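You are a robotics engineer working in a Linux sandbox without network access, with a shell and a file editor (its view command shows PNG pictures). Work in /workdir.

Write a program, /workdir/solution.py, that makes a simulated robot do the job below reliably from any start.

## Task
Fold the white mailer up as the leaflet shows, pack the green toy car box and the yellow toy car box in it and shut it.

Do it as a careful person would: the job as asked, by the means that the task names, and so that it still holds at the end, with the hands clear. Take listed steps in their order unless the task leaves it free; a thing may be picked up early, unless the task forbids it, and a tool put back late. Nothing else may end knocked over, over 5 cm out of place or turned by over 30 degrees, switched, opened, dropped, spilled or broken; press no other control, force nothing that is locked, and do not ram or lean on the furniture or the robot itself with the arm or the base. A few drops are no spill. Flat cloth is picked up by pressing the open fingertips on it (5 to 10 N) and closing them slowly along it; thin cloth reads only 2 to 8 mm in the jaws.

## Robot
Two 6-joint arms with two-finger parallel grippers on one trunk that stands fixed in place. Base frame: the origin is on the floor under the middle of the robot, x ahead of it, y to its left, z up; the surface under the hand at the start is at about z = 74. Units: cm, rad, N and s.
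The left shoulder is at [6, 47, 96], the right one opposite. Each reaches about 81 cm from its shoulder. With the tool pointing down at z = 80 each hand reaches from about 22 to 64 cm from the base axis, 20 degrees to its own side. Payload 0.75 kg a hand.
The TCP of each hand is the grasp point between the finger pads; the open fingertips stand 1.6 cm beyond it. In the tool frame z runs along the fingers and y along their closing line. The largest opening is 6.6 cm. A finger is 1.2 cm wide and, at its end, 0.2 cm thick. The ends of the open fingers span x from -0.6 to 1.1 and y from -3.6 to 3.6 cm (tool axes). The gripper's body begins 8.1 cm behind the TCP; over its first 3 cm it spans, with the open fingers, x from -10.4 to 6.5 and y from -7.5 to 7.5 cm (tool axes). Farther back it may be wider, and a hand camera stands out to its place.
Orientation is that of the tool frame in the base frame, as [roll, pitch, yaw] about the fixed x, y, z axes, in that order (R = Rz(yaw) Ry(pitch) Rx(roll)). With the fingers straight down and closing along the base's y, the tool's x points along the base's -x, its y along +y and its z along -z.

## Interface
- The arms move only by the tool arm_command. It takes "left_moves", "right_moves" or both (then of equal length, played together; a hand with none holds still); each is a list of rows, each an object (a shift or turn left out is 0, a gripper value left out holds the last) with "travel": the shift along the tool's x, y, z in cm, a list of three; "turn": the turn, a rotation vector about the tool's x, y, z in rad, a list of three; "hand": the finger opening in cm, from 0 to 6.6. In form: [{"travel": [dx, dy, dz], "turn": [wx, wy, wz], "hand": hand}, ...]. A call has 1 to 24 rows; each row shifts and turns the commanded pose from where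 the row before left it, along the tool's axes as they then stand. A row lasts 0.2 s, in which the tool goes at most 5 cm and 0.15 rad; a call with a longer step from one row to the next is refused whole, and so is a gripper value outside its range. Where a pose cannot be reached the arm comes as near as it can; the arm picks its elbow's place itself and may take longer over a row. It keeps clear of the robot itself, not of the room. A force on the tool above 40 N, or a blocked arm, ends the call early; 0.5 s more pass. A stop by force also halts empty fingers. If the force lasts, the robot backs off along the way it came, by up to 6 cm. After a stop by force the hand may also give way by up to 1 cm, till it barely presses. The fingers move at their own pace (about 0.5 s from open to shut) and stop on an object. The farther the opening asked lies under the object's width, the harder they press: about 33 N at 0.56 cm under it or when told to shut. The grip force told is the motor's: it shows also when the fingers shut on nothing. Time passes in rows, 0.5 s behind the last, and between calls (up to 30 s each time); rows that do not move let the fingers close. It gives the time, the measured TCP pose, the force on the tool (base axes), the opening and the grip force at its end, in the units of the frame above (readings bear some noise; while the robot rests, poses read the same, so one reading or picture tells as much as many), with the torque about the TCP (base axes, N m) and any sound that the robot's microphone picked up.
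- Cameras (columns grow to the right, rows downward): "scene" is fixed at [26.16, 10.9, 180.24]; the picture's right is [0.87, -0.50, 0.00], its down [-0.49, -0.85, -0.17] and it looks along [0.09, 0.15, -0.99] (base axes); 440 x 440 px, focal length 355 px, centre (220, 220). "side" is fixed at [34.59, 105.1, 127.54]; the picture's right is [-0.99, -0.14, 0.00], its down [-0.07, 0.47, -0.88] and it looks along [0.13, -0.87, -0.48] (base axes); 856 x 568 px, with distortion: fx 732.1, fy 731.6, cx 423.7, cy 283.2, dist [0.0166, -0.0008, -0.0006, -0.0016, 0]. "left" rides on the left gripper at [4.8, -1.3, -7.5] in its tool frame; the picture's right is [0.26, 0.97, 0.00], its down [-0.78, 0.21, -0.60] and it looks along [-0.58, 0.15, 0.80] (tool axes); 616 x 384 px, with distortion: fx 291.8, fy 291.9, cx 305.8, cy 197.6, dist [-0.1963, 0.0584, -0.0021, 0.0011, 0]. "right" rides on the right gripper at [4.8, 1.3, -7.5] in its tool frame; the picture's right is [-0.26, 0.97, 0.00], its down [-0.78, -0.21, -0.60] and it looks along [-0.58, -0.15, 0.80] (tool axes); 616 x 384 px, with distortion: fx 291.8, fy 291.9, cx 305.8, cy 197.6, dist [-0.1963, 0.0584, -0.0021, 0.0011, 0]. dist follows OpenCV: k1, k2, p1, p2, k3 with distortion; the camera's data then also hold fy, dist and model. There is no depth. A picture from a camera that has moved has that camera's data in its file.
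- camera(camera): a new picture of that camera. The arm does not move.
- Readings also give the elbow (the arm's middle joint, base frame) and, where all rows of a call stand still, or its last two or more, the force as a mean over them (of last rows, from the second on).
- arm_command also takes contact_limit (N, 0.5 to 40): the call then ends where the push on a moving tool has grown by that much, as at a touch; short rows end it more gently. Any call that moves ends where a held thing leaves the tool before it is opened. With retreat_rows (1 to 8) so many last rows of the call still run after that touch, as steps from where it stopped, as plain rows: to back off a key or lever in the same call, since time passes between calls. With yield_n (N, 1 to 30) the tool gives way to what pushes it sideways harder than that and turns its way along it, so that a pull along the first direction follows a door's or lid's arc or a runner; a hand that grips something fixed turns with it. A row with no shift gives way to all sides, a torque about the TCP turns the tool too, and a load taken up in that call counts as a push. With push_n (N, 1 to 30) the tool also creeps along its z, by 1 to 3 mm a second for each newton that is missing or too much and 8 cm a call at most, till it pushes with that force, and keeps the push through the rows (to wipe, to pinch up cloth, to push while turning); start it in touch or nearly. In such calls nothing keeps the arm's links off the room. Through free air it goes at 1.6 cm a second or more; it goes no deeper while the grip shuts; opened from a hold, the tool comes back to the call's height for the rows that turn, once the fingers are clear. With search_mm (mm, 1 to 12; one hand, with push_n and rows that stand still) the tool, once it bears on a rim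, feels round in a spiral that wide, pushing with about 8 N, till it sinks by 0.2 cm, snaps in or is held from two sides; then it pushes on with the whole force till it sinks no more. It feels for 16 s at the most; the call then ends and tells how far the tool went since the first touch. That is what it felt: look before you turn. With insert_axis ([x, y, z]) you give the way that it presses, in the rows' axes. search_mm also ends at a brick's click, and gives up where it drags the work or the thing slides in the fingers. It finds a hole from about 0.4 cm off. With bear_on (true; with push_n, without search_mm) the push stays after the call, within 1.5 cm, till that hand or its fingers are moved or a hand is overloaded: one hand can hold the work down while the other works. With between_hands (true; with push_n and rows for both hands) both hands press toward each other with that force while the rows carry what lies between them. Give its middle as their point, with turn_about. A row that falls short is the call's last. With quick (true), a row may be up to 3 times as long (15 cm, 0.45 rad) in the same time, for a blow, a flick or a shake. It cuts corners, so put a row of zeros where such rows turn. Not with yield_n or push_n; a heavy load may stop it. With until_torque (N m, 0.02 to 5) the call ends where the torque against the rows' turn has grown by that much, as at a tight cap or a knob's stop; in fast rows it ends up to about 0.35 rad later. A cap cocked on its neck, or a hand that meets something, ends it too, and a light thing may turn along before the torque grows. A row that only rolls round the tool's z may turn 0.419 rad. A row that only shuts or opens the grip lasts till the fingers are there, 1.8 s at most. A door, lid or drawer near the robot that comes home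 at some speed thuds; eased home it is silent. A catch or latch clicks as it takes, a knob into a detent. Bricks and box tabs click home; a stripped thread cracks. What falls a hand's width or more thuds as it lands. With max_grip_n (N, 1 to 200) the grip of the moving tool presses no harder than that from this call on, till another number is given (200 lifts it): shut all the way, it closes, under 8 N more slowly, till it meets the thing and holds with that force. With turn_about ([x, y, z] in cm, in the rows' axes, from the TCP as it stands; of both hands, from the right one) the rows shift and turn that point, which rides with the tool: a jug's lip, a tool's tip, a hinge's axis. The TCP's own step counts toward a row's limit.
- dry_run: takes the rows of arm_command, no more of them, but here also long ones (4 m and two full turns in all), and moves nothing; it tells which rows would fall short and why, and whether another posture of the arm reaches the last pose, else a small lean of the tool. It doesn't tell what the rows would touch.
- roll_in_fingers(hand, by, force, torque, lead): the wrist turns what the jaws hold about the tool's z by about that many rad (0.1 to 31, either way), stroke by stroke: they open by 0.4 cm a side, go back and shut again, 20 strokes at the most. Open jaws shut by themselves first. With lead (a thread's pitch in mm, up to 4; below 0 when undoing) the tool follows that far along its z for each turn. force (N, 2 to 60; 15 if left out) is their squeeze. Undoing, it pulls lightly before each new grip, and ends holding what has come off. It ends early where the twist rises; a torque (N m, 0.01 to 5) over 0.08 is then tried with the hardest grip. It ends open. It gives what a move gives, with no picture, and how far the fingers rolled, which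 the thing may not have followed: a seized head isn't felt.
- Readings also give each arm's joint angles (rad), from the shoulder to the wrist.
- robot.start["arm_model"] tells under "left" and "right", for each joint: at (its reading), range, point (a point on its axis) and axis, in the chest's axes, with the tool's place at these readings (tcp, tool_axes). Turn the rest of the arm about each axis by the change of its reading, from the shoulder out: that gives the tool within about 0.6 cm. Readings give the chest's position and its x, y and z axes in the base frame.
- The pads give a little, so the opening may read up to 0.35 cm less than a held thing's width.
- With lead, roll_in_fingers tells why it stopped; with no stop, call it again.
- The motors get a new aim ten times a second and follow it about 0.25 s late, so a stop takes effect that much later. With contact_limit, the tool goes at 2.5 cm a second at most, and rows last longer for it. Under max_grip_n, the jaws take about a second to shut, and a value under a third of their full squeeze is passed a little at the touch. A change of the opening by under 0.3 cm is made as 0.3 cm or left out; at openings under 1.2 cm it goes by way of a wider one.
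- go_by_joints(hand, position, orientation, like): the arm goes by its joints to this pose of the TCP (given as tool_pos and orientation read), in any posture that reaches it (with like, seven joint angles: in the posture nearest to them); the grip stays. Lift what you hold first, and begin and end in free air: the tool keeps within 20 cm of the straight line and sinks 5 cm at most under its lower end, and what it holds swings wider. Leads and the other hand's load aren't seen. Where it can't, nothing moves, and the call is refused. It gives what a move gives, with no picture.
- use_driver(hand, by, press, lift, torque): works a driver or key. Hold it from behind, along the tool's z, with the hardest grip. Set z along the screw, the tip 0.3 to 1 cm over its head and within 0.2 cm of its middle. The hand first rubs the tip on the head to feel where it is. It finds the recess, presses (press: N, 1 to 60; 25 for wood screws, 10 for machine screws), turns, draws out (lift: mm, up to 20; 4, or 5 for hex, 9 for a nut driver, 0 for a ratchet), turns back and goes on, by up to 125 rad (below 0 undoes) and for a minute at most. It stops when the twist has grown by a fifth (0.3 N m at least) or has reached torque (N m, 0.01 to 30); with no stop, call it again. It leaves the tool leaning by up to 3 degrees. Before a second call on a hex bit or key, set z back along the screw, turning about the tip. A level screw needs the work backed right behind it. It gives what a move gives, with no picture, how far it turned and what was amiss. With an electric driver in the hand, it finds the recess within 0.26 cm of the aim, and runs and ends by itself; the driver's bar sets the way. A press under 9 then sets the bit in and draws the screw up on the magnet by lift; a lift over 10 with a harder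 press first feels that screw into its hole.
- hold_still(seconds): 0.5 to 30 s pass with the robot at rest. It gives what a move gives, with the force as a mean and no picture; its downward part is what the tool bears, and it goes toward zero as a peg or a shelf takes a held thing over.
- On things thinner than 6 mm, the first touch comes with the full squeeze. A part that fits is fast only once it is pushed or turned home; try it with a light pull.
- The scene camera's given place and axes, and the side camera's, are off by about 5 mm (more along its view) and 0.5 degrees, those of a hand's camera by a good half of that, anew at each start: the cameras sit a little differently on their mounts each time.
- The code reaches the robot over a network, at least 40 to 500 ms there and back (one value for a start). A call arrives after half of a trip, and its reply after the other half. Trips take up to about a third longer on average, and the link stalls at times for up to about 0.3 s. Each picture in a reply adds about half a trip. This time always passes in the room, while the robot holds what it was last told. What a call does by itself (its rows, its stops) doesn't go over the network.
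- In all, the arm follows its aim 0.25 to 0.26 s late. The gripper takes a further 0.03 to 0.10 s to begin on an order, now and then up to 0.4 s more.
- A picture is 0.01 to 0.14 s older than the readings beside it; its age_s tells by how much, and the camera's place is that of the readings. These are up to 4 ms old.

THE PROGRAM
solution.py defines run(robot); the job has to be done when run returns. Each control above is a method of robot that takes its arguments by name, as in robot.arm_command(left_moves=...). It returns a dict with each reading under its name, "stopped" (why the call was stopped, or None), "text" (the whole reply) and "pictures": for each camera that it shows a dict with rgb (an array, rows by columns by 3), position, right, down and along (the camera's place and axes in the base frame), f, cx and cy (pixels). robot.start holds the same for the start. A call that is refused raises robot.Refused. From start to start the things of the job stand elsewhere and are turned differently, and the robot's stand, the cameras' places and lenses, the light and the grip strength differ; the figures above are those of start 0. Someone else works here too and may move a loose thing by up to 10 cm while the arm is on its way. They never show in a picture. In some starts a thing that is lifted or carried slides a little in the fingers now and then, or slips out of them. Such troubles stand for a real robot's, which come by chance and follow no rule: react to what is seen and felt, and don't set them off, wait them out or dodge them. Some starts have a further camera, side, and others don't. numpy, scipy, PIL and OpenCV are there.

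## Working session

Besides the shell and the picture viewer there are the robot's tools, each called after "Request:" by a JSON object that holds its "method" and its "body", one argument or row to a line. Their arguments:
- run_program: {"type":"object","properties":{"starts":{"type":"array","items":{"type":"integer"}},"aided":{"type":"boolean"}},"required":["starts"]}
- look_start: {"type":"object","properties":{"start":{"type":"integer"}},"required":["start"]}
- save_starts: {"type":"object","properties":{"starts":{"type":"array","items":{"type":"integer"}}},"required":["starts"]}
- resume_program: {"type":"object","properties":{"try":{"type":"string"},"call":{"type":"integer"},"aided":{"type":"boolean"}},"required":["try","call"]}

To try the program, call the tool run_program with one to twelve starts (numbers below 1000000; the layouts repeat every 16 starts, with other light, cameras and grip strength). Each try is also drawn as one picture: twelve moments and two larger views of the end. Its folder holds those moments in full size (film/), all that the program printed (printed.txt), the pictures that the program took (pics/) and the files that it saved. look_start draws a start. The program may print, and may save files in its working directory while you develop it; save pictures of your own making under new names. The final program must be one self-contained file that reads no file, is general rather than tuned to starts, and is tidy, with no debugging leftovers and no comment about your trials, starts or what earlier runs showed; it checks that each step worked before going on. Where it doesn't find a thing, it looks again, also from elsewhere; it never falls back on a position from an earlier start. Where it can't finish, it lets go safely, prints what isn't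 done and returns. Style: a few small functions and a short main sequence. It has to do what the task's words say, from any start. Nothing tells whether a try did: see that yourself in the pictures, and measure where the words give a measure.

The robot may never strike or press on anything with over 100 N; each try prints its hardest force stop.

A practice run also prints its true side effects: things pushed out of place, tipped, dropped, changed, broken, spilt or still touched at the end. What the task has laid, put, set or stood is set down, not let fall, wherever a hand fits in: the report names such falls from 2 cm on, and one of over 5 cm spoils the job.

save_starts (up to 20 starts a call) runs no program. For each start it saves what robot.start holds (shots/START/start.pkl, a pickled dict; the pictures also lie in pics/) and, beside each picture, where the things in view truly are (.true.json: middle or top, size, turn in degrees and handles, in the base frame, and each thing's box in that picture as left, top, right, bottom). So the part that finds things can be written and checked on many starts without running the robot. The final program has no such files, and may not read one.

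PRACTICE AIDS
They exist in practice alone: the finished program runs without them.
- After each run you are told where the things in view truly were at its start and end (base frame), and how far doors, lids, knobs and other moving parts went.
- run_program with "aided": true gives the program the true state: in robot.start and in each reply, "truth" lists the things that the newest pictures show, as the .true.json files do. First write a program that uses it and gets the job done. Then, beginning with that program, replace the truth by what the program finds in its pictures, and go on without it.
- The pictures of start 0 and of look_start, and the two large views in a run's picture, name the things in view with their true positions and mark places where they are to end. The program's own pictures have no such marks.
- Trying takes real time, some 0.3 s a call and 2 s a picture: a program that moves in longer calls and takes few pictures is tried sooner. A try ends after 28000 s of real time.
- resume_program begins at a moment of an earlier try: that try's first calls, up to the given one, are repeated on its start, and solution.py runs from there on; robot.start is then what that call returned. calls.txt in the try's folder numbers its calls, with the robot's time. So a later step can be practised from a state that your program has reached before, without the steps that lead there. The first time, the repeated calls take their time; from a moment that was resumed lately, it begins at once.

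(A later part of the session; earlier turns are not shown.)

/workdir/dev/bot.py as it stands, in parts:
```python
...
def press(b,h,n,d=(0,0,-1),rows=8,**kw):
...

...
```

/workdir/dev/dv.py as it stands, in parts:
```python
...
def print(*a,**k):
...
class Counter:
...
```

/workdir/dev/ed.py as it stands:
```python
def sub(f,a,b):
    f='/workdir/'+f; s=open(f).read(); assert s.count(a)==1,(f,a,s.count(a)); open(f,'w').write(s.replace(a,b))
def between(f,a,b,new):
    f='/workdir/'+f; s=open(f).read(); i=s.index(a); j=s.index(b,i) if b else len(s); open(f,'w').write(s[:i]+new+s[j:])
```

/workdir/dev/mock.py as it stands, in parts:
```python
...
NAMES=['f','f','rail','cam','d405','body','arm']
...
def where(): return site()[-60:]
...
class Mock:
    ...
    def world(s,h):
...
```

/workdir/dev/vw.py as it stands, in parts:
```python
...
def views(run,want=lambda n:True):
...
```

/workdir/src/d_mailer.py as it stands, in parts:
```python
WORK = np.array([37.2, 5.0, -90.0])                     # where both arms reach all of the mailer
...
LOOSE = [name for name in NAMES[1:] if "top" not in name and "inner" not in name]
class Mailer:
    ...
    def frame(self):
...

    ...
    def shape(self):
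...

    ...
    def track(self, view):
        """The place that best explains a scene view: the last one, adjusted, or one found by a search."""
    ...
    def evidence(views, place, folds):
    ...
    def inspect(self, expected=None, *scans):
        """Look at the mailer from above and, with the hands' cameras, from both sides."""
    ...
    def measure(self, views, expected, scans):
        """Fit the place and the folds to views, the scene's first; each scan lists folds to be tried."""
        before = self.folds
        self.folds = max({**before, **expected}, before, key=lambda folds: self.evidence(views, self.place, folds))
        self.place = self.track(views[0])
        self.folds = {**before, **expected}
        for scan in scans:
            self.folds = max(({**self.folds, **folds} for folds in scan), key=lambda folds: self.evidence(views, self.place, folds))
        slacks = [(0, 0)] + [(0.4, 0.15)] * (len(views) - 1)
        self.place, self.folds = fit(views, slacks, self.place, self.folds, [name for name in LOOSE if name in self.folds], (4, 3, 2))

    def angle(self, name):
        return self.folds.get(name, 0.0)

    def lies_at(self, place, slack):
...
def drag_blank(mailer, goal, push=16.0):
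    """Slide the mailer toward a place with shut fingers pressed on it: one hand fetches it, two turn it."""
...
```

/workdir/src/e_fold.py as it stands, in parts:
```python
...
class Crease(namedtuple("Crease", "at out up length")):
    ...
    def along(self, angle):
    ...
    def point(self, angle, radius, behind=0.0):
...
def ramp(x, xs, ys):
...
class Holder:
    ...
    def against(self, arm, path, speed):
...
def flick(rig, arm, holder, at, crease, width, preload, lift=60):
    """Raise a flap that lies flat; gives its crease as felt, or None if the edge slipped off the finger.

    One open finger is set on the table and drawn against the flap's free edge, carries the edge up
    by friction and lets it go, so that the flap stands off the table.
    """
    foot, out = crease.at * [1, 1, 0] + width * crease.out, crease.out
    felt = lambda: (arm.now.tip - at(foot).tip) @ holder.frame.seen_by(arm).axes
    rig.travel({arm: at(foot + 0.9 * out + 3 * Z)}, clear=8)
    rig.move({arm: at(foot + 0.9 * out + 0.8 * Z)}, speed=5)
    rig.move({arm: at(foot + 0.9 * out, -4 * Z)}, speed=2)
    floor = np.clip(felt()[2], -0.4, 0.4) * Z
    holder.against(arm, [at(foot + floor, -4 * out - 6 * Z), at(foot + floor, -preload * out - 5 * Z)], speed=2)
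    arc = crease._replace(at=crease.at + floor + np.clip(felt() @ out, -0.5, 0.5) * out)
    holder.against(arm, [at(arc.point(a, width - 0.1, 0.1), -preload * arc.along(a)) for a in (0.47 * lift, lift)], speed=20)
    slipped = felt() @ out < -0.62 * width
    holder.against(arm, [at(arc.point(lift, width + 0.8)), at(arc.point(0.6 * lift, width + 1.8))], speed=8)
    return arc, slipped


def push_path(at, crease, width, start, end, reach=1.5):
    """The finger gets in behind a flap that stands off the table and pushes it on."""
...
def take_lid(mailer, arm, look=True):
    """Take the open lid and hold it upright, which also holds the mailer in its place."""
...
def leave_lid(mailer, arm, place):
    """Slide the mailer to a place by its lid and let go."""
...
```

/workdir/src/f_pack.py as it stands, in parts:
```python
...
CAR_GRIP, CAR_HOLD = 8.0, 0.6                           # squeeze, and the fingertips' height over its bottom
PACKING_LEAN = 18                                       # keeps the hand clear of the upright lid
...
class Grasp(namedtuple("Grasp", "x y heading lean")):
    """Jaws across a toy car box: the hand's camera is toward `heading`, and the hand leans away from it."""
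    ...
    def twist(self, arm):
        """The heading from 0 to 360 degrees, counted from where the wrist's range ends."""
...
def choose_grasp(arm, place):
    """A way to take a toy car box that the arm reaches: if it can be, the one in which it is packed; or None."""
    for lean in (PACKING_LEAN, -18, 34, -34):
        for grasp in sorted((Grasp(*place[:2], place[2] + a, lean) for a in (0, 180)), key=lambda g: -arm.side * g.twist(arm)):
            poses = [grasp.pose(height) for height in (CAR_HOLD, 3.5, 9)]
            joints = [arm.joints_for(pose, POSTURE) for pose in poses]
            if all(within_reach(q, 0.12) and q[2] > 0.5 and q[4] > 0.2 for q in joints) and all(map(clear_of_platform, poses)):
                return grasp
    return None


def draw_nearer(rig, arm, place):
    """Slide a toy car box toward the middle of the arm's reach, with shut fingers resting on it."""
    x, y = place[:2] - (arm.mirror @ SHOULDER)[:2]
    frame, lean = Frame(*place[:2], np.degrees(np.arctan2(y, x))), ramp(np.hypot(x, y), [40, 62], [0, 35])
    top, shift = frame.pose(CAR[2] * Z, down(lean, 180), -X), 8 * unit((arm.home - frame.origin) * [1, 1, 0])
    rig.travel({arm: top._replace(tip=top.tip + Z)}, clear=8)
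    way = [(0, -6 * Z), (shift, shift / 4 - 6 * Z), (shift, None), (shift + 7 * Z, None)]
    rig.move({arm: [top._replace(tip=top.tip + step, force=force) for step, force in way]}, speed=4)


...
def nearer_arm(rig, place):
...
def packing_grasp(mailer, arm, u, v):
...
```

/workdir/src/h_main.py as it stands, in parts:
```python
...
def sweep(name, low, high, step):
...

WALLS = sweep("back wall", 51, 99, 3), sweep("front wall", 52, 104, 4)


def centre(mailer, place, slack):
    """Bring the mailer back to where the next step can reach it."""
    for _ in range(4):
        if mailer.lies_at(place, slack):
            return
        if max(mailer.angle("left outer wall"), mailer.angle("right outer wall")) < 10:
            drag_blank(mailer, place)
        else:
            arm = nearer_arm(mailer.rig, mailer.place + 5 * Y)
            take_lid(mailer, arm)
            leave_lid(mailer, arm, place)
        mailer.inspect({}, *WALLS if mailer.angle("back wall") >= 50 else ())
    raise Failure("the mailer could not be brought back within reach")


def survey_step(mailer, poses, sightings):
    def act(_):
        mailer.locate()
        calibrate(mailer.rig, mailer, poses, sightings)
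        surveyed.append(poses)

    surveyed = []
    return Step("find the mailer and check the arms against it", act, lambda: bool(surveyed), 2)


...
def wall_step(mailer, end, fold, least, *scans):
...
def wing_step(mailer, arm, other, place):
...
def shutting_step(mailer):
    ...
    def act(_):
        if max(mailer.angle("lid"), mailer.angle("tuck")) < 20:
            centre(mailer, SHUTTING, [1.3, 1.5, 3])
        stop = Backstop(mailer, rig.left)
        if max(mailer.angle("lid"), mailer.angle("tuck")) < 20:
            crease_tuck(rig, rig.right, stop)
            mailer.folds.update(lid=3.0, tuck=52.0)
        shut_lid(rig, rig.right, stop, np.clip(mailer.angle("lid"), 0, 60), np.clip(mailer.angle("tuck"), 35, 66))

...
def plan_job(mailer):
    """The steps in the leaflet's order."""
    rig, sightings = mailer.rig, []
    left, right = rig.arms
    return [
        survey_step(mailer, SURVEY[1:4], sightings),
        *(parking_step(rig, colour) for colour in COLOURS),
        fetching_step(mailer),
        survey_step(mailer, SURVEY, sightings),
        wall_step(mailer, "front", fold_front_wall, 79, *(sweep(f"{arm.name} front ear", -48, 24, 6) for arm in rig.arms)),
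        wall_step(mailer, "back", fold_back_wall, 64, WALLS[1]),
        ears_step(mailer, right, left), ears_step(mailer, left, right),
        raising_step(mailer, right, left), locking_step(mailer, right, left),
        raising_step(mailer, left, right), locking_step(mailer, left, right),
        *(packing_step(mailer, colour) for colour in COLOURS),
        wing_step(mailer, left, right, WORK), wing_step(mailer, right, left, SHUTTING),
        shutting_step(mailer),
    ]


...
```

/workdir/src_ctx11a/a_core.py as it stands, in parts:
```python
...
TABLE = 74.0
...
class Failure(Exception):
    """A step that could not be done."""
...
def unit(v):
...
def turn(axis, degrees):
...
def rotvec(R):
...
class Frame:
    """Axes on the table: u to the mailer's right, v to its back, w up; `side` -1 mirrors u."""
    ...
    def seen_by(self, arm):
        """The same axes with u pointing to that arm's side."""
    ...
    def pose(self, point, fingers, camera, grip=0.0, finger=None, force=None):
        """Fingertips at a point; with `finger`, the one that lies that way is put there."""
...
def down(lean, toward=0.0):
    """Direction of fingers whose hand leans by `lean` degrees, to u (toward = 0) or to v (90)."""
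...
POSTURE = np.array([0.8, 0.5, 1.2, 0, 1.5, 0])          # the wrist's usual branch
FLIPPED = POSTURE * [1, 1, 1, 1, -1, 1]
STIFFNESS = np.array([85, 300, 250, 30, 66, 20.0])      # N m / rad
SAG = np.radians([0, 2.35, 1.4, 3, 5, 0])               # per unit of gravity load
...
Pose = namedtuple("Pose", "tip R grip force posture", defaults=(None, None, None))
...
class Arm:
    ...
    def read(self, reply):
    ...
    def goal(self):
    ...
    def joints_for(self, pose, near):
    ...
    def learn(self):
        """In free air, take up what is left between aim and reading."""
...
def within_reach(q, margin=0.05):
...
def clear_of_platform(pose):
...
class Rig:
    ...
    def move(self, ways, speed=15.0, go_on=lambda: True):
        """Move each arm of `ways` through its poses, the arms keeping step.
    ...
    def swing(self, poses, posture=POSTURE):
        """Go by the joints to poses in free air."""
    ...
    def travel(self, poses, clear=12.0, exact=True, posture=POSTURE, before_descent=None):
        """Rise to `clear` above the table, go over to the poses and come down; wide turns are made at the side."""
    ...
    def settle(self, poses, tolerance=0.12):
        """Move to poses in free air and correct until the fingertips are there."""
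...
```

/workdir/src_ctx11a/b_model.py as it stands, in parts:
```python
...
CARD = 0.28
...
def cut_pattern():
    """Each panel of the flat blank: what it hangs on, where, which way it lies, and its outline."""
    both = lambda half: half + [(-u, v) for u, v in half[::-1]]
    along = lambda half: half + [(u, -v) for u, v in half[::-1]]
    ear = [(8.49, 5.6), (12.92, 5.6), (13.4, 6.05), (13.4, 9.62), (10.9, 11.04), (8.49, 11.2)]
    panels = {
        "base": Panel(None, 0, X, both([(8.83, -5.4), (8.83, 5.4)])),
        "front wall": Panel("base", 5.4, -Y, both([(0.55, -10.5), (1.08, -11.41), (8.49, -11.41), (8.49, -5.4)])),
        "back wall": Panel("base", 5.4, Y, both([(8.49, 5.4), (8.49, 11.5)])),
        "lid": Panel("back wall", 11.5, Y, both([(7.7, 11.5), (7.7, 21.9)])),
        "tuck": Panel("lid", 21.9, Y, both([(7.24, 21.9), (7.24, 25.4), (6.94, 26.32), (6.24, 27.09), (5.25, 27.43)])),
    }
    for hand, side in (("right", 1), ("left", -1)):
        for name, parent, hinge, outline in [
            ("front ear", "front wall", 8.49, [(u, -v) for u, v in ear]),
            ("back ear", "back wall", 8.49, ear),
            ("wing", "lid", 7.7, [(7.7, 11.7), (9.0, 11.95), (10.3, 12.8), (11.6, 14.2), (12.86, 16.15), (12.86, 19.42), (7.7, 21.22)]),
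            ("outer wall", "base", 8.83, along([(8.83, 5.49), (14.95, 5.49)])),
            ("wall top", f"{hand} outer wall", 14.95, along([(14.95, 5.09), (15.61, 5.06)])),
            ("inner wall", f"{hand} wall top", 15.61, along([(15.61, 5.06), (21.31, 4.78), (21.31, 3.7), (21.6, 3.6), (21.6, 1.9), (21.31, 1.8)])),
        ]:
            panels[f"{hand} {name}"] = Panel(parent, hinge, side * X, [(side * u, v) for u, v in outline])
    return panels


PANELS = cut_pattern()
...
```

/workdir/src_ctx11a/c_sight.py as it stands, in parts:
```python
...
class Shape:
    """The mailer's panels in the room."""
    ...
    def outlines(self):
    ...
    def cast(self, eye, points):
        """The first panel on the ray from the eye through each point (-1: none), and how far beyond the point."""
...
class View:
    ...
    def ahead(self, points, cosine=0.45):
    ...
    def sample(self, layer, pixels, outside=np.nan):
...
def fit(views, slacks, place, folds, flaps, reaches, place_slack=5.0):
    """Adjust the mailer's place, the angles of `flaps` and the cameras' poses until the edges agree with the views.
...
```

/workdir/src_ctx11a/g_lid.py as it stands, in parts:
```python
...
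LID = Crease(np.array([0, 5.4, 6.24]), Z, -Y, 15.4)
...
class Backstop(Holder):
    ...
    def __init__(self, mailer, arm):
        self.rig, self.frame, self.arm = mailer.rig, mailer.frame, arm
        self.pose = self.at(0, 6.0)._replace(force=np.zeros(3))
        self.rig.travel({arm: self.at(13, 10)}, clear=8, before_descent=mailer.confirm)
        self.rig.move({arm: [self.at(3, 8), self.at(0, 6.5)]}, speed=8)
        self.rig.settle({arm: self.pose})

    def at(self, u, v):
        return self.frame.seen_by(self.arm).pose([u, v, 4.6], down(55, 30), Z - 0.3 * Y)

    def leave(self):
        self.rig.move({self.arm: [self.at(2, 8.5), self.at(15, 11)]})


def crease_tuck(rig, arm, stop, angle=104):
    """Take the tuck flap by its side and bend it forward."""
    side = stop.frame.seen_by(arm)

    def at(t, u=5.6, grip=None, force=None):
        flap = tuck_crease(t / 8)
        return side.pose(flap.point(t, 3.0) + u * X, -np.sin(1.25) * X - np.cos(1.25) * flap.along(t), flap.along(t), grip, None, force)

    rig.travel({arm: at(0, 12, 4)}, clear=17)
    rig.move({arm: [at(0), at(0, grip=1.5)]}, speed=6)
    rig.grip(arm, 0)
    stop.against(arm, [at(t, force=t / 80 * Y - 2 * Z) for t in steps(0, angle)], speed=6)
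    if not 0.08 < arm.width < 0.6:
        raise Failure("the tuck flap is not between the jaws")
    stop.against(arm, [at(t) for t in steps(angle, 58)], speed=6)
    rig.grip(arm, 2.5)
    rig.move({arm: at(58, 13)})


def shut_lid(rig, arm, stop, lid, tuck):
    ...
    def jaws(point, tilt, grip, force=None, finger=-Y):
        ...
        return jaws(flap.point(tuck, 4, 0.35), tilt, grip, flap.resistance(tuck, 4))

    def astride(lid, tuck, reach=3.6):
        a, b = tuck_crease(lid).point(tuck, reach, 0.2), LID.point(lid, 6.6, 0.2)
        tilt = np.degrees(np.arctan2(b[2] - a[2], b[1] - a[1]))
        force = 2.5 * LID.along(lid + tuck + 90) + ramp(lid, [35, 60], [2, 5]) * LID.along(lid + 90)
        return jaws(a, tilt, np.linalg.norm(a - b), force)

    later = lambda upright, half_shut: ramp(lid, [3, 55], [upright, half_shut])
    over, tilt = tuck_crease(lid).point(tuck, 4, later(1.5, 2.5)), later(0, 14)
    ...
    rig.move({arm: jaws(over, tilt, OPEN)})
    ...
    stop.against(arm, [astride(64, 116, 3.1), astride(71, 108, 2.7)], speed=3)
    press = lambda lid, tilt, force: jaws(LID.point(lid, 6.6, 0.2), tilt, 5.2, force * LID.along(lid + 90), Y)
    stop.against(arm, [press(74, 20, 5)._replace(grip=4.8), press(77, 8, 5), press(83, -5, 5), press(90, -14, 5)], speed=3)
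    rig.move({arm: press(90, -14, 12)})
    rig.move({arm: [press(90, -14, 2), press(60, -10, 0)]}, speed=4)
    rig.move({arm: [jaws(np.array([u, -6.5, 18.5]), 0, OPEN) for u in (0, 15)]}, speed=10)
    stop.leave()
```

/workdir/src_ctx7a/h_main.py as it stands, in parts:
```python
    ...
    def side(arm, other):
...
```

```bash
cd /workdir; python - <<'E'
import sys; sys.path.insert(0,'dev')
from ed import *
between('src/h_main.py','def centre(','def survey_step','''def centre(mailer, place, slack):
    """Bring the mailer back to where the next step can reach it; the lid gives, so it is drawn a little too far."""
    for play in (1, 1, 1.2, 1.5):
        if mailer.lies_at(place, play * np.array(slack)):
            return
        if max(mailer.angle("left outer wall"), mailer.angle("right outer wall")) < 10:
            drag_blank(mailer, place)
        else:
            arm = nearer_arm(mailer.rig, mailer.place + 5 * Y)
            take_lid(mailer, arm)
            leave_lid(mailer, arm, place + np.clip(place - mailer.place, -1, 1) * X)
        mailer.inspect({}, *WALLS if mailer.angle("back wall") >= 50 else ())
    raise Failure("the mailer could not be brought back within reach")


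''')
sub('src/h_main.py','wing_step(mailer, right, left, SHUTTING)','wing_step(mailer, right, left, SHUTTING - 0.6 * X)')
sub('src/h_main.py','centre(mailer, SHUTTING, [1.3, 1.5, 3])','centre(mailer, SHUTTING, [1.6, 1.5, 3])')
between('src/g_lid.py','        self.pose = self.at(0, 6.0)','def crease_tuck','''        self.pose = self.at(0, 6.0)._replace(force=np.zeros(3))
        self.rig.travel({arm: self.at(13, 10, 6)}, clear=8, before_descent=mailer.confirm)
        self.rig.move({arm: [self.at(3, 8, 6), self.at(0, 6.5)]}, speed=8)
        self.rig.settle({arm: self.pose})

    def at(self, u, v, w=4.6):
        return self.frame.seen_by(self.arm).pose([u, v, w], down(55, 30), Z - 0.3 * Y)

    def leave(self):
        self.rig.move({self.arm: [self.at(2, 8, 6), self.at(15, 11, 6)]})


''')
sub('src/e_fold.py','"""Raise a flap that lies flat; gives its crease as felt, or None if the edge slipped off the finger.','"""Raise a flap that lies flat; gives its crease as felt, and whether the edge slipped off the finger.')
sub('src/a_core.py','FLIPPED = POSTURE * [1, 1, 1, 1, -1, 1]\n','')
E
grep -n "posture" src/*.py; python dev/shutreach.py | cut -c1-250; python dev/flk.py 064
```

```text
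src/a_core.py:105:# Fingertips, tool axes, opening and the push wanted there; with a posture, the way there goes by the joints.
src/a_core.py:106:Pose = namedtuple("Pose", "tip R grip force posture", defaults=(None, None, None))
src/a_core.py:121:    """Joint angles of the right arm for a TCP pose, in the posture nearest to `near`."""
src/a_core.py:199:    def posture(self):
src/a_core.py:236:        if goal.posture is not None:
src/a_core.py:237:            rows.append(np.abs(self.joints_for(goal, goal.posture) - q) @ [14, 14, 12, 7.5, 7.5, 7.5])
src/a_core.py:246:            if goal.posture is None:
src/a_core.py:249:                q = q0 + t * (self.joints_for(goal, goal.posture) - q0)
src/a_core.py:346:    def swing(self, poses, posture=POSTURE):
src/a_core.py:348:        self.move({arm: pose._replace(posture=posture) for arm, pose in poses.items()})
src/a_core.py:350:    def travel(self, poses, clear=12.0, exact=True, posture=POSTURE, before_descent=None):
src/a_core.py:356:        turning = [arm for arm, pose in poses.items() if np.abs(arm.joints_for(pose, posture) - arm.aimed).max() > 0.8]
src/a_core.py:358:            self.move({arm: Pose(arm.home, arm.goal.R, posture=arm.posture) for arm in turning})
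src/a_core.py:359:            self.swing({arm: Pose(arm.home, poses[arm].R, poses[arm].grip) for arm in turning}, posture)
src/a_core.py:360:        self.swing({arm: high(pose) for arm, pose in poses.items()}, posture)
37.2 2 fails {} {}
38.4 2 fails {} {}
39 2 fails {} {('__init__:32', 'l', 1): (15, np.float64(0.09))}
39.6 2 fails {} {('__init__:32', 'l', 1): (24, np.float64(0.07)), ('__init__:33', 'l', 1): (20, np.float64(0.09)), ('crease_tuck:53>against:40', 'l', 1): (20, np.float64(0.09)), ('crease_tuck:56>against:40', 'l', 1): (20, np.float64(0.09)), ('shut_li
38.4 0.5 fails {} {('__init__:32', 'l', 1): (24, np.float64(0.08)), ('__init__:33', 'l', 1): (2, np.float64(0.1)), ('crease_tuck:53>against:40', 'l', 1): (2, np.float64(0.1)), ('crease_tuck:56>against:40', 'l', 1): (2, np.float64(0.1)), ('shut_lid:85
38.4 3.5 fails {} {}
39 3.5 fails {} {}
39 0.5 fails {} {('__init__:32', 'l', 1): (24, np.float64(0.05)), ('__init__:33', 'l', 1): (24, np.float64(0.08)), ('crease_tuck:53>against:40', 'l', 1): (24, np.float64(0.08)), ('crease_tuck:56>against:40', 'l', 1): (24, np.float64(0.08)), ('shut_li
35.8 2 fails {} {}
064_start10 
  fw [131 0.2 r-0.5 a38 s-0.6]=14
  ear [164 0.1 r0.1 a39 s-0.0]=18
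  side [290 0.1 r-1.1 a44 s0.8]=5 [376 0.7 r-0.8 a43 s0.2]=4
064_start13 
  fw [147 0.3 r-0.4 a42 s-0.5]=15
  ear [197 -0.0 r0.0 a46 s-0.1]=20
  side [327 0.2 r-1.2 a47 s1.0]=5 [421 0.4 r-0.9 a43 s0.4]=6
064_start18 
  fw [146 0.3 r-0.6 a42 s-0.7]=11
  ear [178 0.1 r0.1 a43 s-0.0]=20
  side [306 0.2 r-1.1 a47 s0.8]=6 [401 0.2 r-0.9 a44 s0.3]=6
064_start20 
  fw [145 0.3 r-0.4 a42 s-0.4]=16
  ear [177 -0.0 r0.1 a39 s0.0]=17
  side [308 0.2 r-0.7 a41 s0.0]=12 [398 0.6 r-0.9 a42 s0.3]=6
064_start22 
  fw [158 0.1 r-1.5 a84 s-1.9]=8 [202 -0.0 r-0.8 a49 s-0.5]=24
  ear [235 0.1 r0.1 a44 s-0.0]=20
  side [363 0.2 r-1.2 a44 s0.9]=4 [450 0.3 r-0.6 a42 s0.2]=5
064_start3 
  fw [148 0.2 r-1.4 a56 s-0.8]=8
  ear [194 0.1 r0.1 a42 s0.0]=18
  side [326 0.2 r-1.0 a42 s0.7]=4 [420 0.3 r-0.7 a42 s0.3]=5
064_start31 
064_start5 
  fw [156 0.1 r-0.5 a40 s-0.7]=11
  ear [188 -0.0 r0.0 a41 s-0.2]=18
  side [314 0.1 r-0.2 a4 s-0.3] [317 0.6 r0.0 a-28 s-0.2] [344 0.5 r1.9 a-151 s2.9]
```

```bash
cd /workdir; python - <<'E'
import sys; sys.path.insert(0,'dev')
from ed import *
between('src/a_core.py','    def swing(self','        for arm in poses:\n            arm.learn()\n        if before','''    def swing(self, poses):
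        """Go by the joints to poses in free air."""
        self.move({arm: pose._replace(posture=POSTURE) for arm, pose in poses.items()})

    def travel(self, poses, clear=12.0, exact=True, before_descent=None):
        """Rise to `clear` above the table, go over to the poses and come down; wide turns are made at the side."""
        high = lambda pose: Pose(np.r_[pose.tip[:2], max(pose.tip[2], TABLE + clear)], pose.R, pose.grip)
        low = {arm: high(arm.goal) for arm in poses if arm.goal.tip[2] < TABLE + clear - 0.3}
        if low:
            self.move(low)
        turning = [arm for arm, pose in poses.items() if np.abs(arm.joints_for(pose, POSTURE) - arm.aimed).max() > 0.8]
        if turning:
            self.move({arm: Pose(arm.home, arm.goal.R, posture=arm.posture) for arm in turning})
            self.swing({arm: Pose(arm.home, poses[arm].R, poses[arm].grip) for arm in turning})
        self.swing({arm: high(pose) for arm, pose in poses.items()})
''')
E
cp solution.py dev/devsol.py; cat dev/devsol.py
cat > dev/build.sh <<'E'
#!/bin/bash
cd /workdir; cat src/[a-h]_*.py > solution.py
python - <<'P'
import re,ast,collections
s=open('/workdir/solution.py').read(); t=ast.parse(s)
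names=collections.Counter(re.findall(r'[A-Za-z_]\w*',s))
print('once:',[n for n in {x.name for x in ast.walk(t) if isinstance(x,(ast.FunctionDef,ast.ClassDef))}|{x.id for x in ast.walk(t) if isinstance(x,ast.Name) and isinstance(x.ctx,ast.Store)}|{x.attr for x in ast.walk(t) if isinstance(x,ast.Attribute) and isinstance(x.ctx,ast.Store)}|{a.asname or a.name for x in ast.walk(t) if isinstance(x,(ast.Import,ast.ImportFrom)) for a in x.names} if names[n]==1])
L=s.split('\n'); print(len(L),'lines; over 120:',[(i+1,len(l)) for i,l in enumerate(L) if len(l)>120])
P
E
chmod +x dev/build.sh; dev/build.sh; python dev/mock.py '[14]' | tail -12
```

```text
import sys; sys.path.insert(0,'/workdir/dev')
from dv import *
def run(robot): drive(robot)
once: ['__call__']
1715 lines; over 120: [(420, 136), (423, 147), (495, 125), (504, 122), (553, 121), (561, 121), (569, 126), (772, 130), (782, 132), (784, 134), (843, 128), (885, 125), (958, 125), (992, 123), (1244, 127), (1247, 127), (1423, 136), (1437, 123), (1441, 131), (1463, 123), (1612, 121), (1667, 123)]
[14] 72 fold_front_wall:101>against:40 ** MOCK {'hands': -0.7}
[14] 73 fold_front_wall:102 ** MOCK {'hands': -0.4}
[14] 74 fold_front_wall:102 ** MOCK {'hands': -0.4}
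[14] 75 fold_front_wall:103>against:40 ** MOCK {'hands': -0.8}
mock done 487 calls 4030 rows
```

```bash
cd /workdir; awk 'length>120 {print FILENAME":"FNR": "$0}' src/*.py
```

```text
src/b_model.py:25:             ("wing", "lid", 7.7, [(7.7, 11.7), (9.0, 11.95), (10.3, 12.8), (11.6, 14.2), (12.86, 16.15), (12.86, 19.42), (7.7, 21.22)]),
src/b_model.py:28:             ("inner wall", f"{hand} wall top", 15.61, along([(15.61, 5.06), (21.31, 4.78), (21.31, 3.7), (21.6, 3.6), (21.6, 1.9), (21.31, 1.8)])),
src/c_sight.py:56:         return [self.world(k, np.array([[u, v, CARD / 2] for u, v in PANELS[name].outline])) for k, name in enumerate(NAMES)]
src/c_sight.py:65:         return np.where(share.min(1) < 99, share.argmin(1), -1), (share.min(1) - 1) * np.linalg.norm(points - eye, axis=1)
src/c_sight.py:114:         """The mailer's edges that this view shows: panel, point on it, normal in the picture, whether wood is behind."""
src/c_sight.py:122:         across *= np.sign(((at - inside) * across).sum(1, keepdims=True)) / np.linalg.norm(across, axis=1, keepdims=True)
src/c_sight.py:130:         seen = (shape.cast(self.eye, inside)[1] > -0.15) & ~flush & self.ahead(at) & (self.sample(self.hidden, pixel, 1) == 0)
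src/d_mailer.py:59:         rig.travel({arm: Frame(*WORK, arm.side).pose([23, 0.5, 12], down(20), X, OPEN) for arm in rig.arms}, clear=9, exact=False)
src/d_mailer.py:69:             self.folds = max(({**self.folds, **folds} for folds in scan), key=lambda folds: self.evidence(views, self.place, folds))
src/d_mailer.py:71:         self.place, self.folds = fit(views, slacks, self.place, self.folds, [name for name in LOOSE if name in self.folds], (4, 3, 2))
src/d_mailer.py:130:             rows += [(pivot + twist @ (seen_place - pivot) + x[25:] + swing @ (tip - place) - tip) / 0.1, rotvec(swing) / 0.005]
src/d_mailer.py:172:         ways[arm] = [Pose(tip, R, 0.0, push * (0.38 * unit(step) - Z)) for tip, step in zip(tips, np.gradient(tips, axis=0))]
src/e_fold.py:69:     holder.against(arm, [at(arc.point(a, width - 0.1, 0.1), -preload * arc.along(a)) for a in (0.47 * lift, lift)], speed=20)
src/e_fold.py:103:     holder.against(arm, push_path(at, wall, width, angle, 110) + [at(wall.point(80, r), a=100) for r in (4.5, 9)], speed=8)
src/f_pack.py:28:         for grasp in sorted((Grasp(*place[:2], place[2] + a, lean) for a in (0, 180)), key=lambda g: -arm.side * g.twist(arm)):
src/f_pack.py:31:             if all(within_reach(q, 0.12) and q[2] > 0.5 and q[4] > 0.2 for q in joints) and all(map(clear_of_platform, poses)):
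src/g_lid.py:48:         return side.pose(flap.point(t, 3.0) + u * X, -np.sin(1.25) * X - np.cos(1.25) * flap.along(t), flap.along(t), grip, None, force)
src/g_lid.py:62:     """One fingertip folds the tuck flap on while the other backs the lid; together they carry it behind the front wall."""
src/g_lid.py:66:         return side.pose(point + 0.5 * X, turn(X, tilt) @ down(ramp(point[2], [9, 13.5, 18], [5, 28, 45])), X, grip, finger, force)
src/g_lid.py:88:     stop.against(arm, [press(74, 20, 5)._replace(grip=4.8), press(77, 8, 5), press(83, -5, 5), press(90, -14, 5)], speed=3)
src/h_main.py:145:             rig.travel({rig.left: packing_grasp(mailer, rig.left, 17, -2).pose(12, OPEN)}, before_descent=mailer.confirm)
src/h_main.py:200:         wall_step(mailer, "front", fold_front_wall, 79, *(sweep(f"{arm.name} front ear", -48, 24, 6) for arm in rig.arms)),
```

```bash
cd /workdir; python - <<'E'
import sys; sys.path.insert(0,'dev')
from ed import *
f='src/b_model.py'
sub(f,'''    ear = [(8.49, 5.6), (12.92, 5.6), (13.4, 6.05), (13.4, 9.62), (10.9, 11.04), (8.49, 11.2)]
''','''    ear = [(8.49, 5.6), (12.92, 5.6), (13.4, 6.05), (13.4, 9.62), (10.9, 11.04), (8.49, 11.2)]
    wing = [(7.7, 11.7), (9.0, 11.95), (10.3, 12.8), (11.6, 14.2), (12.86, 16.15), (12.86, 19.42), (7.7, 21.22)]
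    inner = along([(15.61, 5.06), (21.31, 4.78), (21.31, 3.7), (21.6, 3.6), (21.6, 1.9), (21.31, 1.8)])
''')
sub(f,'7.7, [(7.7, 11.7), (9.0, 11.95), (10.3, 12.8), (11.6, 14.2), (12.86, 16.15), (12.86, 19.42), (7.7, 21.22)]),','7.7, wing),')
sub(f,'15.61, along([(15.61, 5.06), (21.31, 4.78), (21.31, 3.7), (21.6, 3.6), (21.6, 1.9), (21.31, 1.8)])),','15.61, inner),')
f='src/c_sight.py'
sub(f,'''        return [self.world(k, np.array([[u, v, CARD / 2] for u, v in PANELS[name].outline])) for k, name in enumerate(NAMES)]''',
'''        return [self.world(k, np.insert(panel.outline, 2, CARD / 2, axis=1)) for k, panel in enumerate(PANELS.values())]''')
sub(f,'''        return np.where(share.min(1) < 99, share.argmin(1), -1), (share.min(1) - 1) * np.linalg.norm(points - eye, axis=1)''',
'''        first = share.min(1)
        return np.where(first < 99, share.argmin(1), -1), (first - 1) * np.linalg.norm(points - eye, axis=1)''')
sub(f,'''"""The mailer's edges that this view shows: panel, point on it, normal in the picture, whether wood is behind."""''','''"""The mailer's edges in this view: panel, point on it, pixel, normal there and whether wood is behind."""''')
sub(f,'''        across *= np.sign(((at - inside) * across).sum(1, keepdims=True)) / np.linalg.norm(across, axis=1, keepdims=True)''',
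'''        across *= (np.sign(((at - inside) * across).sum(1)) / np.linalg.norm(across, axis=1))[:, None]''')
sub(f,'''        seen = (shape.cast(self.eye, inside)[1] > -0.15) & ~flush & self.ahead(at) & (self.sample(self.hidden, pixel, 1) == 0)
''','''        covered = (shape.cast(self.eye, inside)[1] <= -0.15) | (self.sample(self.hidden, pixel, 1) != 0)
        seen = self.ahead(at) & ~flush & ~covered
''')
f='src/d_mailer.py'
sub(f,'''        rig.travel({arm: Frame(*WORK, arm.side).pose([23, 0.5, 12], down(20), X, OPEN) for arm in rig.arms}, clear=9, exact=False)
''','''        beside = {arm: Frame(*WORK, arm.side).pose([23, 0.5, 12], down(20), X, OPEN) for arm in rig.arms}
        rig.travel(beside, clear=9, exact=False)
''')
between(f,'        before = self.folds\n','    def angle(self','''        before, evidence = self.folds, lambda folds: self.evidence(views, self.place, folds)
        self.folds = max({**before, **expected}, before, key=evidence)
        self.place = self.track(views[0])
        self.folds = {**before, **expected}
        for scan in scans:
            self.folds = max(({**self.folds, **folds} for folds in scan), key=evidence)
        slacks, flaps = [(0, 0)] + [(0.4, 0.15)] * (len(views) - 1), [name for name in LOOSE if name in self.folds]
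        self.place, self.folds = fit(views, slacks, self.place, self.folds, flaps, (4, 3, 2))

''')
sub(f,'''            rows += [(pivot + twist @ (seen_place - pivot) + x[25:] + swing @ (tip - place) - tip) / 0.1, rotvec(swing) / 0.005]
''','''            seen_tip = pivot + twist @ (seen_place - pivot) + x[25:] + swing @ (tip - place)
            rows += [(seen_tip - tip) / 0.1, rotvec(swing) / 0.005]
''')
sub(f,'''        ways[arm] = [Pose(tip, R, 0.0, push * (0.38 * unit(step) - Z)) for tip, step in zip(tips, np.gradient(tips, axis=0))]
''','''        forces = [push * (0.38 * unit(step) - Z) for step in np.gradient(tips, axis=0)]
        ways[arm] = [Pose(tip, R, 0.0, force) for tip, force in zip(tips, forces)]
''')
f='src/e_fold.py'
sub(f,'''    holder.against(arm, [at(arc.point(a, width - 0.1, 0.1), -preload * arc.along(a)) for a in (0.47 * lift, lift)], speed=20)
''','''    rise = [at(arc.point(a, width - 0.1, 0.1), -preload * arc.along(a)) for a in (0.47 * lift, lift)]
    holder.against(arm, rise, speed=20)
''')
sub(f,'''    holder.against(arm, push_path(at, wall, width, angle, 110) + [at(wall.point(80, r), a=100) for r in (4.5, 9)], speed=8)
''','''    away = [at(wall.point(80, radius), a=100) for radius in (4.5, 9)]
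    holder.against(arm, push_path(at, wall, width, angle, 110) + away, speed=8)
''')
f='src/f_pack.py'
between(f,'    for lean in (PACKING_LEAN, -18','def draw_nearer','''    easy = lambda q: within_reach(q, 0.12) and q[2] > 0.5 and q[4] > 0.2
    for lean in (PACKING_LEAN, -18, 34, -34):
        grasps = [Grasp(*place[:2], place[2] + angle, lean) for angle in (0, 180)]
        for grasp in sorted(grasps, key=lambda grasp: -arm.side * grasp.twist(arm)):
            poses = [grasp.pose(height) for height in (CAR_HOLD, 3.5, 9)]
            if all(easy(arm.joints_for(pose, POSTURE)) and clear_of_platform(pose) for pose in poses):
                return grasp
    return None


''')
f='src/g_lid.py'
sub(f,'''        return side.pose(flap.point(t, 3.0) + u * X, -np.sin(1.25) * X - np.cos(1.25) * flap.along(t), flap.along(t), grip, None, force)
''','''        fingers = -np.sin(1.25) * X - np.cos(1.25) * flap.along(t)
        return side.pose(flap.point(t, 3.0) + u * X, fingers, flap.along(t), grip, None, force)
''')
sub(f,'"""One fingertip folds the tuck flap on while the other backs the lid; together they carry it behind the front wall."""','"""One fingertip folds the tuck flap on, the other backs the lid; together they lead it behind the front wall."""')
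sub(f,'''        return side.pose(point + 0.5 * X, turn(X, tilt) @ down(ramp(point[2], [9, 13.5, 18], [5, 28, 45])), X, grip, finger, force)
''','''        fingers = turn(X, tilt) @ down(ramp(point[2], [9, 13.5, 18], [5, 28, 45]))
        return side.pose(point + 0.5 * X, fingers, X, grip, finger, force)
''')
sub(f,'''    press = lambda lid, tilt, force: jaws(LID.point(lid, 6.6, 0.2), tilt, 5.2, force * LID.along(lid + 90), Y)
    stop.against(arm, [press(74, 20, 5)._replace(grip=4.8), press(77, 8, 5), press(83, -5, 5), press(90, -14, 5)], speed=3)
    rig.move({arm: press(90, -14, 12)})
    rig.move({arm: [press(90, -14, 2), press(60, -10, 0)]}, speed=4)
''','''    stop.against(arm, [pressing(74, 20, grip=4.8), pressing(77, 8), pressing(83, -5), pressing(90, -14)], speed=3)
    rig.move({arm: pressing(90, -14, 12)})
    rig.move({arm: [pressing(90, -14, 2), pressing(60, -10, 0)]}, speed=4)
''')
sub(f,'''    later = lambda upright''','''    def pressing(lid, tilt, push=5, grip=5.2):
        return jaws(LID.point(lid, 6.6, 0.2), tilt, grip, push * LID.along(lid + 90), Y)

    later = lambda upright''')
f='src/h_main.py'
sub(f,'''            rig.travel({rig.left: packing_grasp(mailer, rig.left, 17, -2).pose(12, OPEN)}, before_descent=mailer.confirm)
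''','''            beside = packing_grasp(mailer, rig.left, 17, -2).pose(12, OPEN)
            rig.travel({rig.left: beside}, before_descent=mailer.confirm)
''')
sub(f,'''        wall_step(mailer, "front", fold_front_wall, 79, *(sweep(f"{arm.name} front ear", -48, 24, 6) for arm in rig.arms)),
''','''        wall_step(mailer, "front", fold_front_wall, 79, *FRONT_EARS),
''')
sub(f,'''sweep("front wall", 52, 104, 4)
''','''sweep("front wall", 52, 104, 4)
FRONT_EARS = sweep("left front ear", -48, 24, 6), sweep("right front ear", -48, 24, 6)
''')
E
dev/build.sh; python dev/mock.py '[14]' | tail -6; python - <<'E'
import sys; sys.path.insert(0,'/workdir/dev')
from dv import *
from builtins import print
S=Shape(Frame(37,5,-90),{'back wall':80}); o=S.outlines(); print(o[1],o[0].dtype)
E
```

```text
once: ['__call__']
1731 lines; over 120: []
[14] 72 fold_front_wall:102>against:40 ** MOCK {'hands': -0.7}
[14] 73 fold_front_wall:103 ** MOCK {'hands': -0.4}
[14] 74 fold_front_wall:103 ** MOCK {'hands': -0.4}
[14] 75 fold_front_wall:105>against:40 ** MOCK {'hands': -0.8}
mock done 487 calls 4029 rows
[[26.5   4.45 74.14]
 [25.59  3.92 74.14]
 [25.59 -3.49 74.14]
 [31.6  -3.49 74.14]
 [31.6  13.49 74.14]
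 [25.59 13.49 74.14]
 [25.59  6.08 74.14]
 [26.5   5.55 74.14]] float64
```

Request:
{"method": "run_program", "body": {
  "starts": [32,33,34,35,36,37,38,39,45,47]
}}

```text
start 32: the program ran to its end; ended at 1497 s after 709 calls; force stops 0; side effects: none; picture: runs/065_start32/film.png
truly, at the start (base frame, cm): white mailer middle [40.4, 23.9, 74.1], turned -54.0 degrees; green toy car box middle [39.7, 47.3, 74.9], turned 12.0 degrees; white mailer inside top [40.7, 24.2, 74.3], turned -54.0 degrees; yellow toy car box middle [40.3, -9.4, 74.9], turned 18.0 degrees; white mailer right front ear middle [40.1, 10.2, 74.1], turned to -0.0 degrees (shut 90.0, open 0.0); white mailer front wall middle [33.6, 18.9, 74.1], turned to 0.0 degrees (shut 90.0, open 0.0); white mailer left wall top middle [31.3, 36.2, 74.1], turned to 0.0 degrees (shut 90.0, open 0.0); white mailer left inner wall middle [29.3, 38.9, 74.1], turned to 0.0 degrees (shut 90.0, open 0.0); white mailer left outer wall middle [33.3, 33.5, 74.1], turned to -0.0 degrees (shut 90.0, open 0.0); white mailer left back ear middle [40.6, 37.6, 74.1], turned to 0.0 degrees (shut 90.0, open 0.0); white mailer left front ear middle [27.2, 27.8, 74.1], turned to -0.0 degrees (shut 90.0, open 0.0); white mailer right outer wall middle [47.4, 14.3, 74.1], turned to -0.0 degrees (shut 90.0, open 0.0); white mailer right wall top middle [49.4, 11.6, 74.1], turned to 0.0 degrees (shut 90.0, open 0.0); white mailer right inner wall middle [51.4, 8.9, 74.1], turned to 0.0 degrees (shut 90.0, open 0.0); white mailer left lid wing middle [48.0, 41.9, 74.1], turned to 0.0 degrees (shut 90.0, open 0.0); white mailer back wall middle [47.2, 29.0, 74.1], turned to -0.0 degrees (shut 90.0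, open 0.0)
truly, at the end (base frame, cm): white mailer middle [37.5, 2.2, 74.1], turned -89.0 degrees; green toy car box middle [37.9, 5.2, 75.2], turned -178.0 degrees; white mailer inside top [37.9, 2.2, 74.3], turned -89.0 degrees; yellow toy car box middle [37.6, -0.6, 75.2], turned 1.0 degrees; white mailer right wall top middle [37.6, -6.3, 80.2], turned to 91.9 degrees (shut 90.0, open 0.0); white mailer right outer wall middle [37.6, -6.7, 77.2], turned to 89.6 degrees (shut 90.0, open 0.0); white mailer right lid wing middle [37.7, -5.5, 77.8], turned to 89.0 degrees (shut 90.0, open 0.0); white mailer right inner wall middle [37.6, -5.9, 77.2], turned to 87.4 degrees (shut 90.0, open 0.0); white mailer right back ear middle [40.6, -6.3, 77.0], turned to 89.5 degrees (shut 90.0, open 0.0); white mailer right front ear middle [34.6, -6.4, 77.1], turned to 89.5 degrees (shut 90.0, open 0.0); white mailer left wall top middle [37.4, 10.7, 80.3], turned to 90.2 degrees (shut 90.0, open 0.0); white mailer left outer wall middle [37.4, 11.0, 77.2], turned to 89.5 degrees (shut 90.0, open 0.0); white mailer left back ear middle [40.4, 10.7, 77.0], turned to 89.5 degrees (shut 90.0, open 0.0); white mailer left inner wall middle [37.4, 10.3, 77.3], turned to 89.1 degrees (shut 90.0, open 0.0); white mailer left lid wing middle [37.6, 9.9, 77.8], turned to 89.0 degrees (shut 90.0, open 0.0); white mailer left front ear middle [34.4, 10.7, 77.1], turned to 89.5 degrees (shut 90.0, open 0.0)
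truly, parts that move: white mailer right front ear turns from 90 (shut) to 0 (open) degrees: -0 at the start, -72.4 to 172 on the way, 89.5 at the end; white mailer front wall turns from 90 (shut) to 0 (open) degrees: 0 at the start, 0 to 159.1 on the way, 89.3 at the end; white mailer left wall top turns from 90 (shut) to 0 (open) degrees: 0 at the start, 0 to 98.4 on the way, 90.2 at the end; white mailer left inner wall turns from 90 (shut) to 0 (open) degrees: 0 at the start, 0 to 109.1 on the way, 89.1 at the end; white mailer left outer wall turns from 90 (shut) to 0 (open) degrees: -0 at the start, -0.1 to 90.5 on the way, 89.5 at the end; white mailer left back ear turns from 90 (shut) to 0 (open) degrees: 0 at the start, -20.4 to 170.1 on the way, 89.5 at the end; white mailer left front ear turns from 90 (shut) to 0 (open) degrees: -0 at the start, -72.4 to 172 on the way, 89.5 at the end; white mailer right outer wall turns from 90 (shut) to 0 (open) degrees: -0 at the start, -0 to 90.6 on the way, 89.6 at the end
fold the front wall up: the wall's edge slipped off the finger
fold the front wall up: the wall's edge slipped off the finger
The mailer is folded, packed and shut.

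start 33: the program ran to its end; ended at 1687 s after 685 calls; force stops 1, the hardest at 40 N; side effects: none; picture: runs/065_start33/film.png
truly, at the start (base frame, cm): white mailer middle [35.4, 20.0, 74.1], turned -120.0 degrees; green toy car box middle [44.7, 44.7, 74.9], turned 2.0 degrees; white mailer inside top [35.7, 19.8, 74.3], turned -120.0 degrees; yellow toy car box middle [40.4, -9.4, 74.9], turned -13.0 degrees; white mailer right inner wall middle [26.0, 3.9, 74.1], turned to 0.0 degrees (shut 90.0, open 0.0); white mailer right wall top middle [27.7, 6.8, 74.1], turned to 0.0 degrees (shut 90.0, open 0.0); white mailer right outer wall middle [29.4, 9.7, 74.1], turned to -0.0 degrees (shut 90.0, open 0.0); white mailer right back ear middle [37.1, 6.5, 74.1], turned to 0.0 degrees (shut 90.0, open 0.0); white mailer left front ear middle [33.6, 33.6, 74.1], turned to -0.0 degrees (shut 90.0, open 0.0); white mailer right front ear middle [22.7, 14.8, 74.1], turned to -0.0 degrees (shut 90.0, open 0.0); white mailer left wall top middle [43.1, 33.2, 74.1], turned to 0.0 degrees (shut 90.0, open 0.0); white mailer left outer wall middle [41.4, 30.3, 74.1], turned to -0.0 degrees (shut 90.0, open 0.0); white mailer left inner wall middle [44.7, 36.1, 74.1], turned to 0.0 degrees (shut 90.0, open 0.0); white mailer right lid wing middle [44.9, 3.0, 74.1], turned to 0.0 degrees (shut 90.0, open 0.0); white mailer front wall middle [28.1, 24.3, 74.1], turned to 0.0 degrees (shut 90.0, open 0.0); white mailer back wall middle [42.7, 15.8, 74.1], turned to -0.0 degrees (shut 90.0, open 0.0)
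truly, at the end (base frame, cm): white mailer middle [36.6, 2.6, 74.1], turned -88.0 degrees; green toy car box middle [37.0, 5.3, 75.2], turned -177.0 degrees; white mailer inside top [37.0, 2.7, 74.3], turned -88.0 degrees; yellow toy car box middle [36.7, -0.1, 75.2], turned 2.0 degrees; white mailer right wall top middle [36.9, -5.9, 80.3], turned to 88.3 degrees (shut 90.0, open 0.0); white mailer right outer wall middle [36.9, -6.2, 77.2], turned to 89.5 degrees (shut 90.0, open 0.0); white mailer right inner wall middle [36.8, -5.5, 77.3], turned to 91.0 degrees (shut 90.0, open 0.0); white mailer right lid wing middle [36.9, -5.1, 77.8], turned to 89.6 degrees (shut 90.0, open 0.0); white mailer right front ear middle [33.8, -6.0, 77.1], turned to 89.5 degrees (shut 90.0, open 0.0); white mailer right back ear middle [39.8, -5.8, 77.0], turned to 89.5 degrees (shut 90.0, open 0.0); white mailer left wall top middle [36.3, 11.2, 80.3], turned to 90.2 degrees (shut 90.0, open 0.0); white mailer left outer wall middle [36.3, 11.5, 77.2], turned to 89.5 degrees (shut 90.0, open 0.0); white mailer left back ear middle [39.3, 11.2, 77.0], turned to 89.5 degrees (shut 90.0, open 0.0); white mailer left inner wall middle [36.4, 10.8, 77.3], turned to 89.2 degrees (shut 90.0, open 0.0); white mailer left lid wing middle [36.5, 10.4, 77.8], turned to 89.0 degrees (shut 90.0, open 0.0); white mailer left front ear middle [33.3, 11.1, 77.1], turned to 89.5 degrees (shut 90.0, open 0.0)
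truly, parts that move: white mailer right inner wall turns from 90 (shut) to 0 (open) degrees: 0 at the start, -0.1 to 108.7 on the way, 91 at the end; white mailer right wall top turns from 90 (shut) to 0 (open) degrees: 0 at the start, 0 to 98.3 on the way, 88.3 at the end; white mailer right outer wall turns from 90 (shut) to 0 (open) degrees: -0 at the start, -0.1 to 90.6 on the way, 89.5 at the end; white mailer right back ear turns from 90 (shut) to 0 (open) degrees: 0 at the start, -47.1 to 172 on the way, 89.5 at the end; white mailer left front ear turns from 90 (shut) to 0 (open) degrees: -0 at the start, -76.6 to 172 on the way, 89.5 at the end; white mailer right front ear turns from 90 (shut) to 0 (open) degrees: -0 at the start, -76.6 to 172 on the way, 89.5 at the end; white mailer left wall top turns from 90 (shut) to 0 (open) degrees: 0 at the start, 0 to 98.8 on the way, 90.2 at the end; white mailer left outer wall turns from 90 (shut) to 0 (open) degrees: -0 at the start, -0.7 to 90.4 on the way, 89.5 at the end
fold the front wall up: the wall's edge slipped off the finger
The mailer is folded, packed and shut.

start 34: the program ran to its end; ended at 1356 s after 629 calls; force stops 0; side effects: none; picture: runs/065_start34/film.png
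truly, at the start (base frame, cm): white mailer middle [37.0, 20.6, 74.1], turned -117.0 degrees; green toy car box middle [27.5, 44.4, 74.9], turned 25.0 degrees; white mailer inside top [37.3, 20.4, 74.3], turned -117.0 degrees; yellow toy car box middle [40.1, -10.9, 74.9], turned -9.0 degrees; white mailer right inner wall middle [28.7, 4.0, 74.1], turned to 0.0 degrees (shut 90.0, open 0.0); white mailer right wall top middle [30.2, 6.9, 74.1], turned to 0.0 degrees (shut 90.0, open 0.0); white mailer right outer wall middle [31.7, 10.0, 74.1], turned to -0.0 degrees (shut 90.0, open 0.0); white mailer right front ear middle [24.7, 14.6, 74.1], turned to -0.0 degrees (shut 90.0, open 0.0); white mailer right back ear middle [39.6, 7.2, 74.1], turned to 0.0 degrees (shut 90.0, open 0.0); white mailer right lid wing middle [47.6, 4.2, 74.1], turned to 0.0 degrees (shut 90.0, open 0.0); white mailer front wall middle [29.4, 24.4, 74.1], turned to 0.0 degrees (shut 90.0, open 0.0); white mailer back wall middle [44.6, 16.8, 74.1], turned to -0.0 degrees (shut 90.0, open 0.0); white mailer left front ear middle [34.4, 34.0, 74.1], turned to -0.0 degrees (shut 90.0, open 0.0); white mailer left inner wall middle [45.3, 37.3, 74.1], turned to 0.0 degrees (shut 90.0, open 0.0); white mailer lid middle [52.0, 13.1, 74.1], turned to -0.0 degrees (shut 90.0, open 0.0); white mailer left wall top middle [43.8, 34.3, 74.1], turned to 0.0 degrees (shut 90.0, open 0.0)
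truly, at the end (base frame, cm): white mailer middle [36.1, 1.5, 74.1], turned -89.0 degrees; green toy car box middle [36.2, 4.5, 75.2], turned -178.0 degrees; white mailer inside top [36.5, 1.5, 74.3], turned -89.0 degrees; yellow toy car box middle [36.0, -1.0, 75.2], turned 1.0 degrees; white mailer right wall top middle [36.3, -7.0, 80.3], turned to 89.8 degrees (shut 90.0, open 0.0); white mailer right outer wall middle [36.3, -7.3, 77.2], turned to 89.5 degrees (shut 90.0, open 0.0); white mailer right back ear middle [39.2, -6.9, 77.0], turned to 89.5 degrees (shut 90.0, open 0.0); white mailer right lid wing middle [36.4, -6.2, 77.8], turned to 89.0 degrees (shut 90.0, open 0.0); white mailer right inner wall middle [36.3, -6.6, 77.3], turned to 89.5 degrees (shut 90.0, open 0.0); white mailer left wall top middle [36.0, 10.1, 80.2], turned to 92.8 degrees (shut 90.0, open 0.0); white mailer left outer wall middle [36.0, 10.4, 77.2], turned to 89.6 degrees (shut 90.0, open 0.0); white mailer left back ear middle [39.0, 10.1, 77.0], turned to 89.5 degrees (shut 90.0, open 0.0); white mailer left inner wall middle [36.0, 9.7, 77.2], turned to 86.5 degrees (shut 90.0, open 0.0); white mailer left lid wing middle [36.1, 9.3, 77.8], turned to 89.0 degrees (shut 90.0, open 0.0); white mailer lid middle [36.2, 1.5, 80.0], turned to 91.5 degrees (shut 90.0, open 0.0); white mailer back wall middle [41.5, 1.6, 77.2], turned to 91.0 degrees (shut 90.0, open 0.0)
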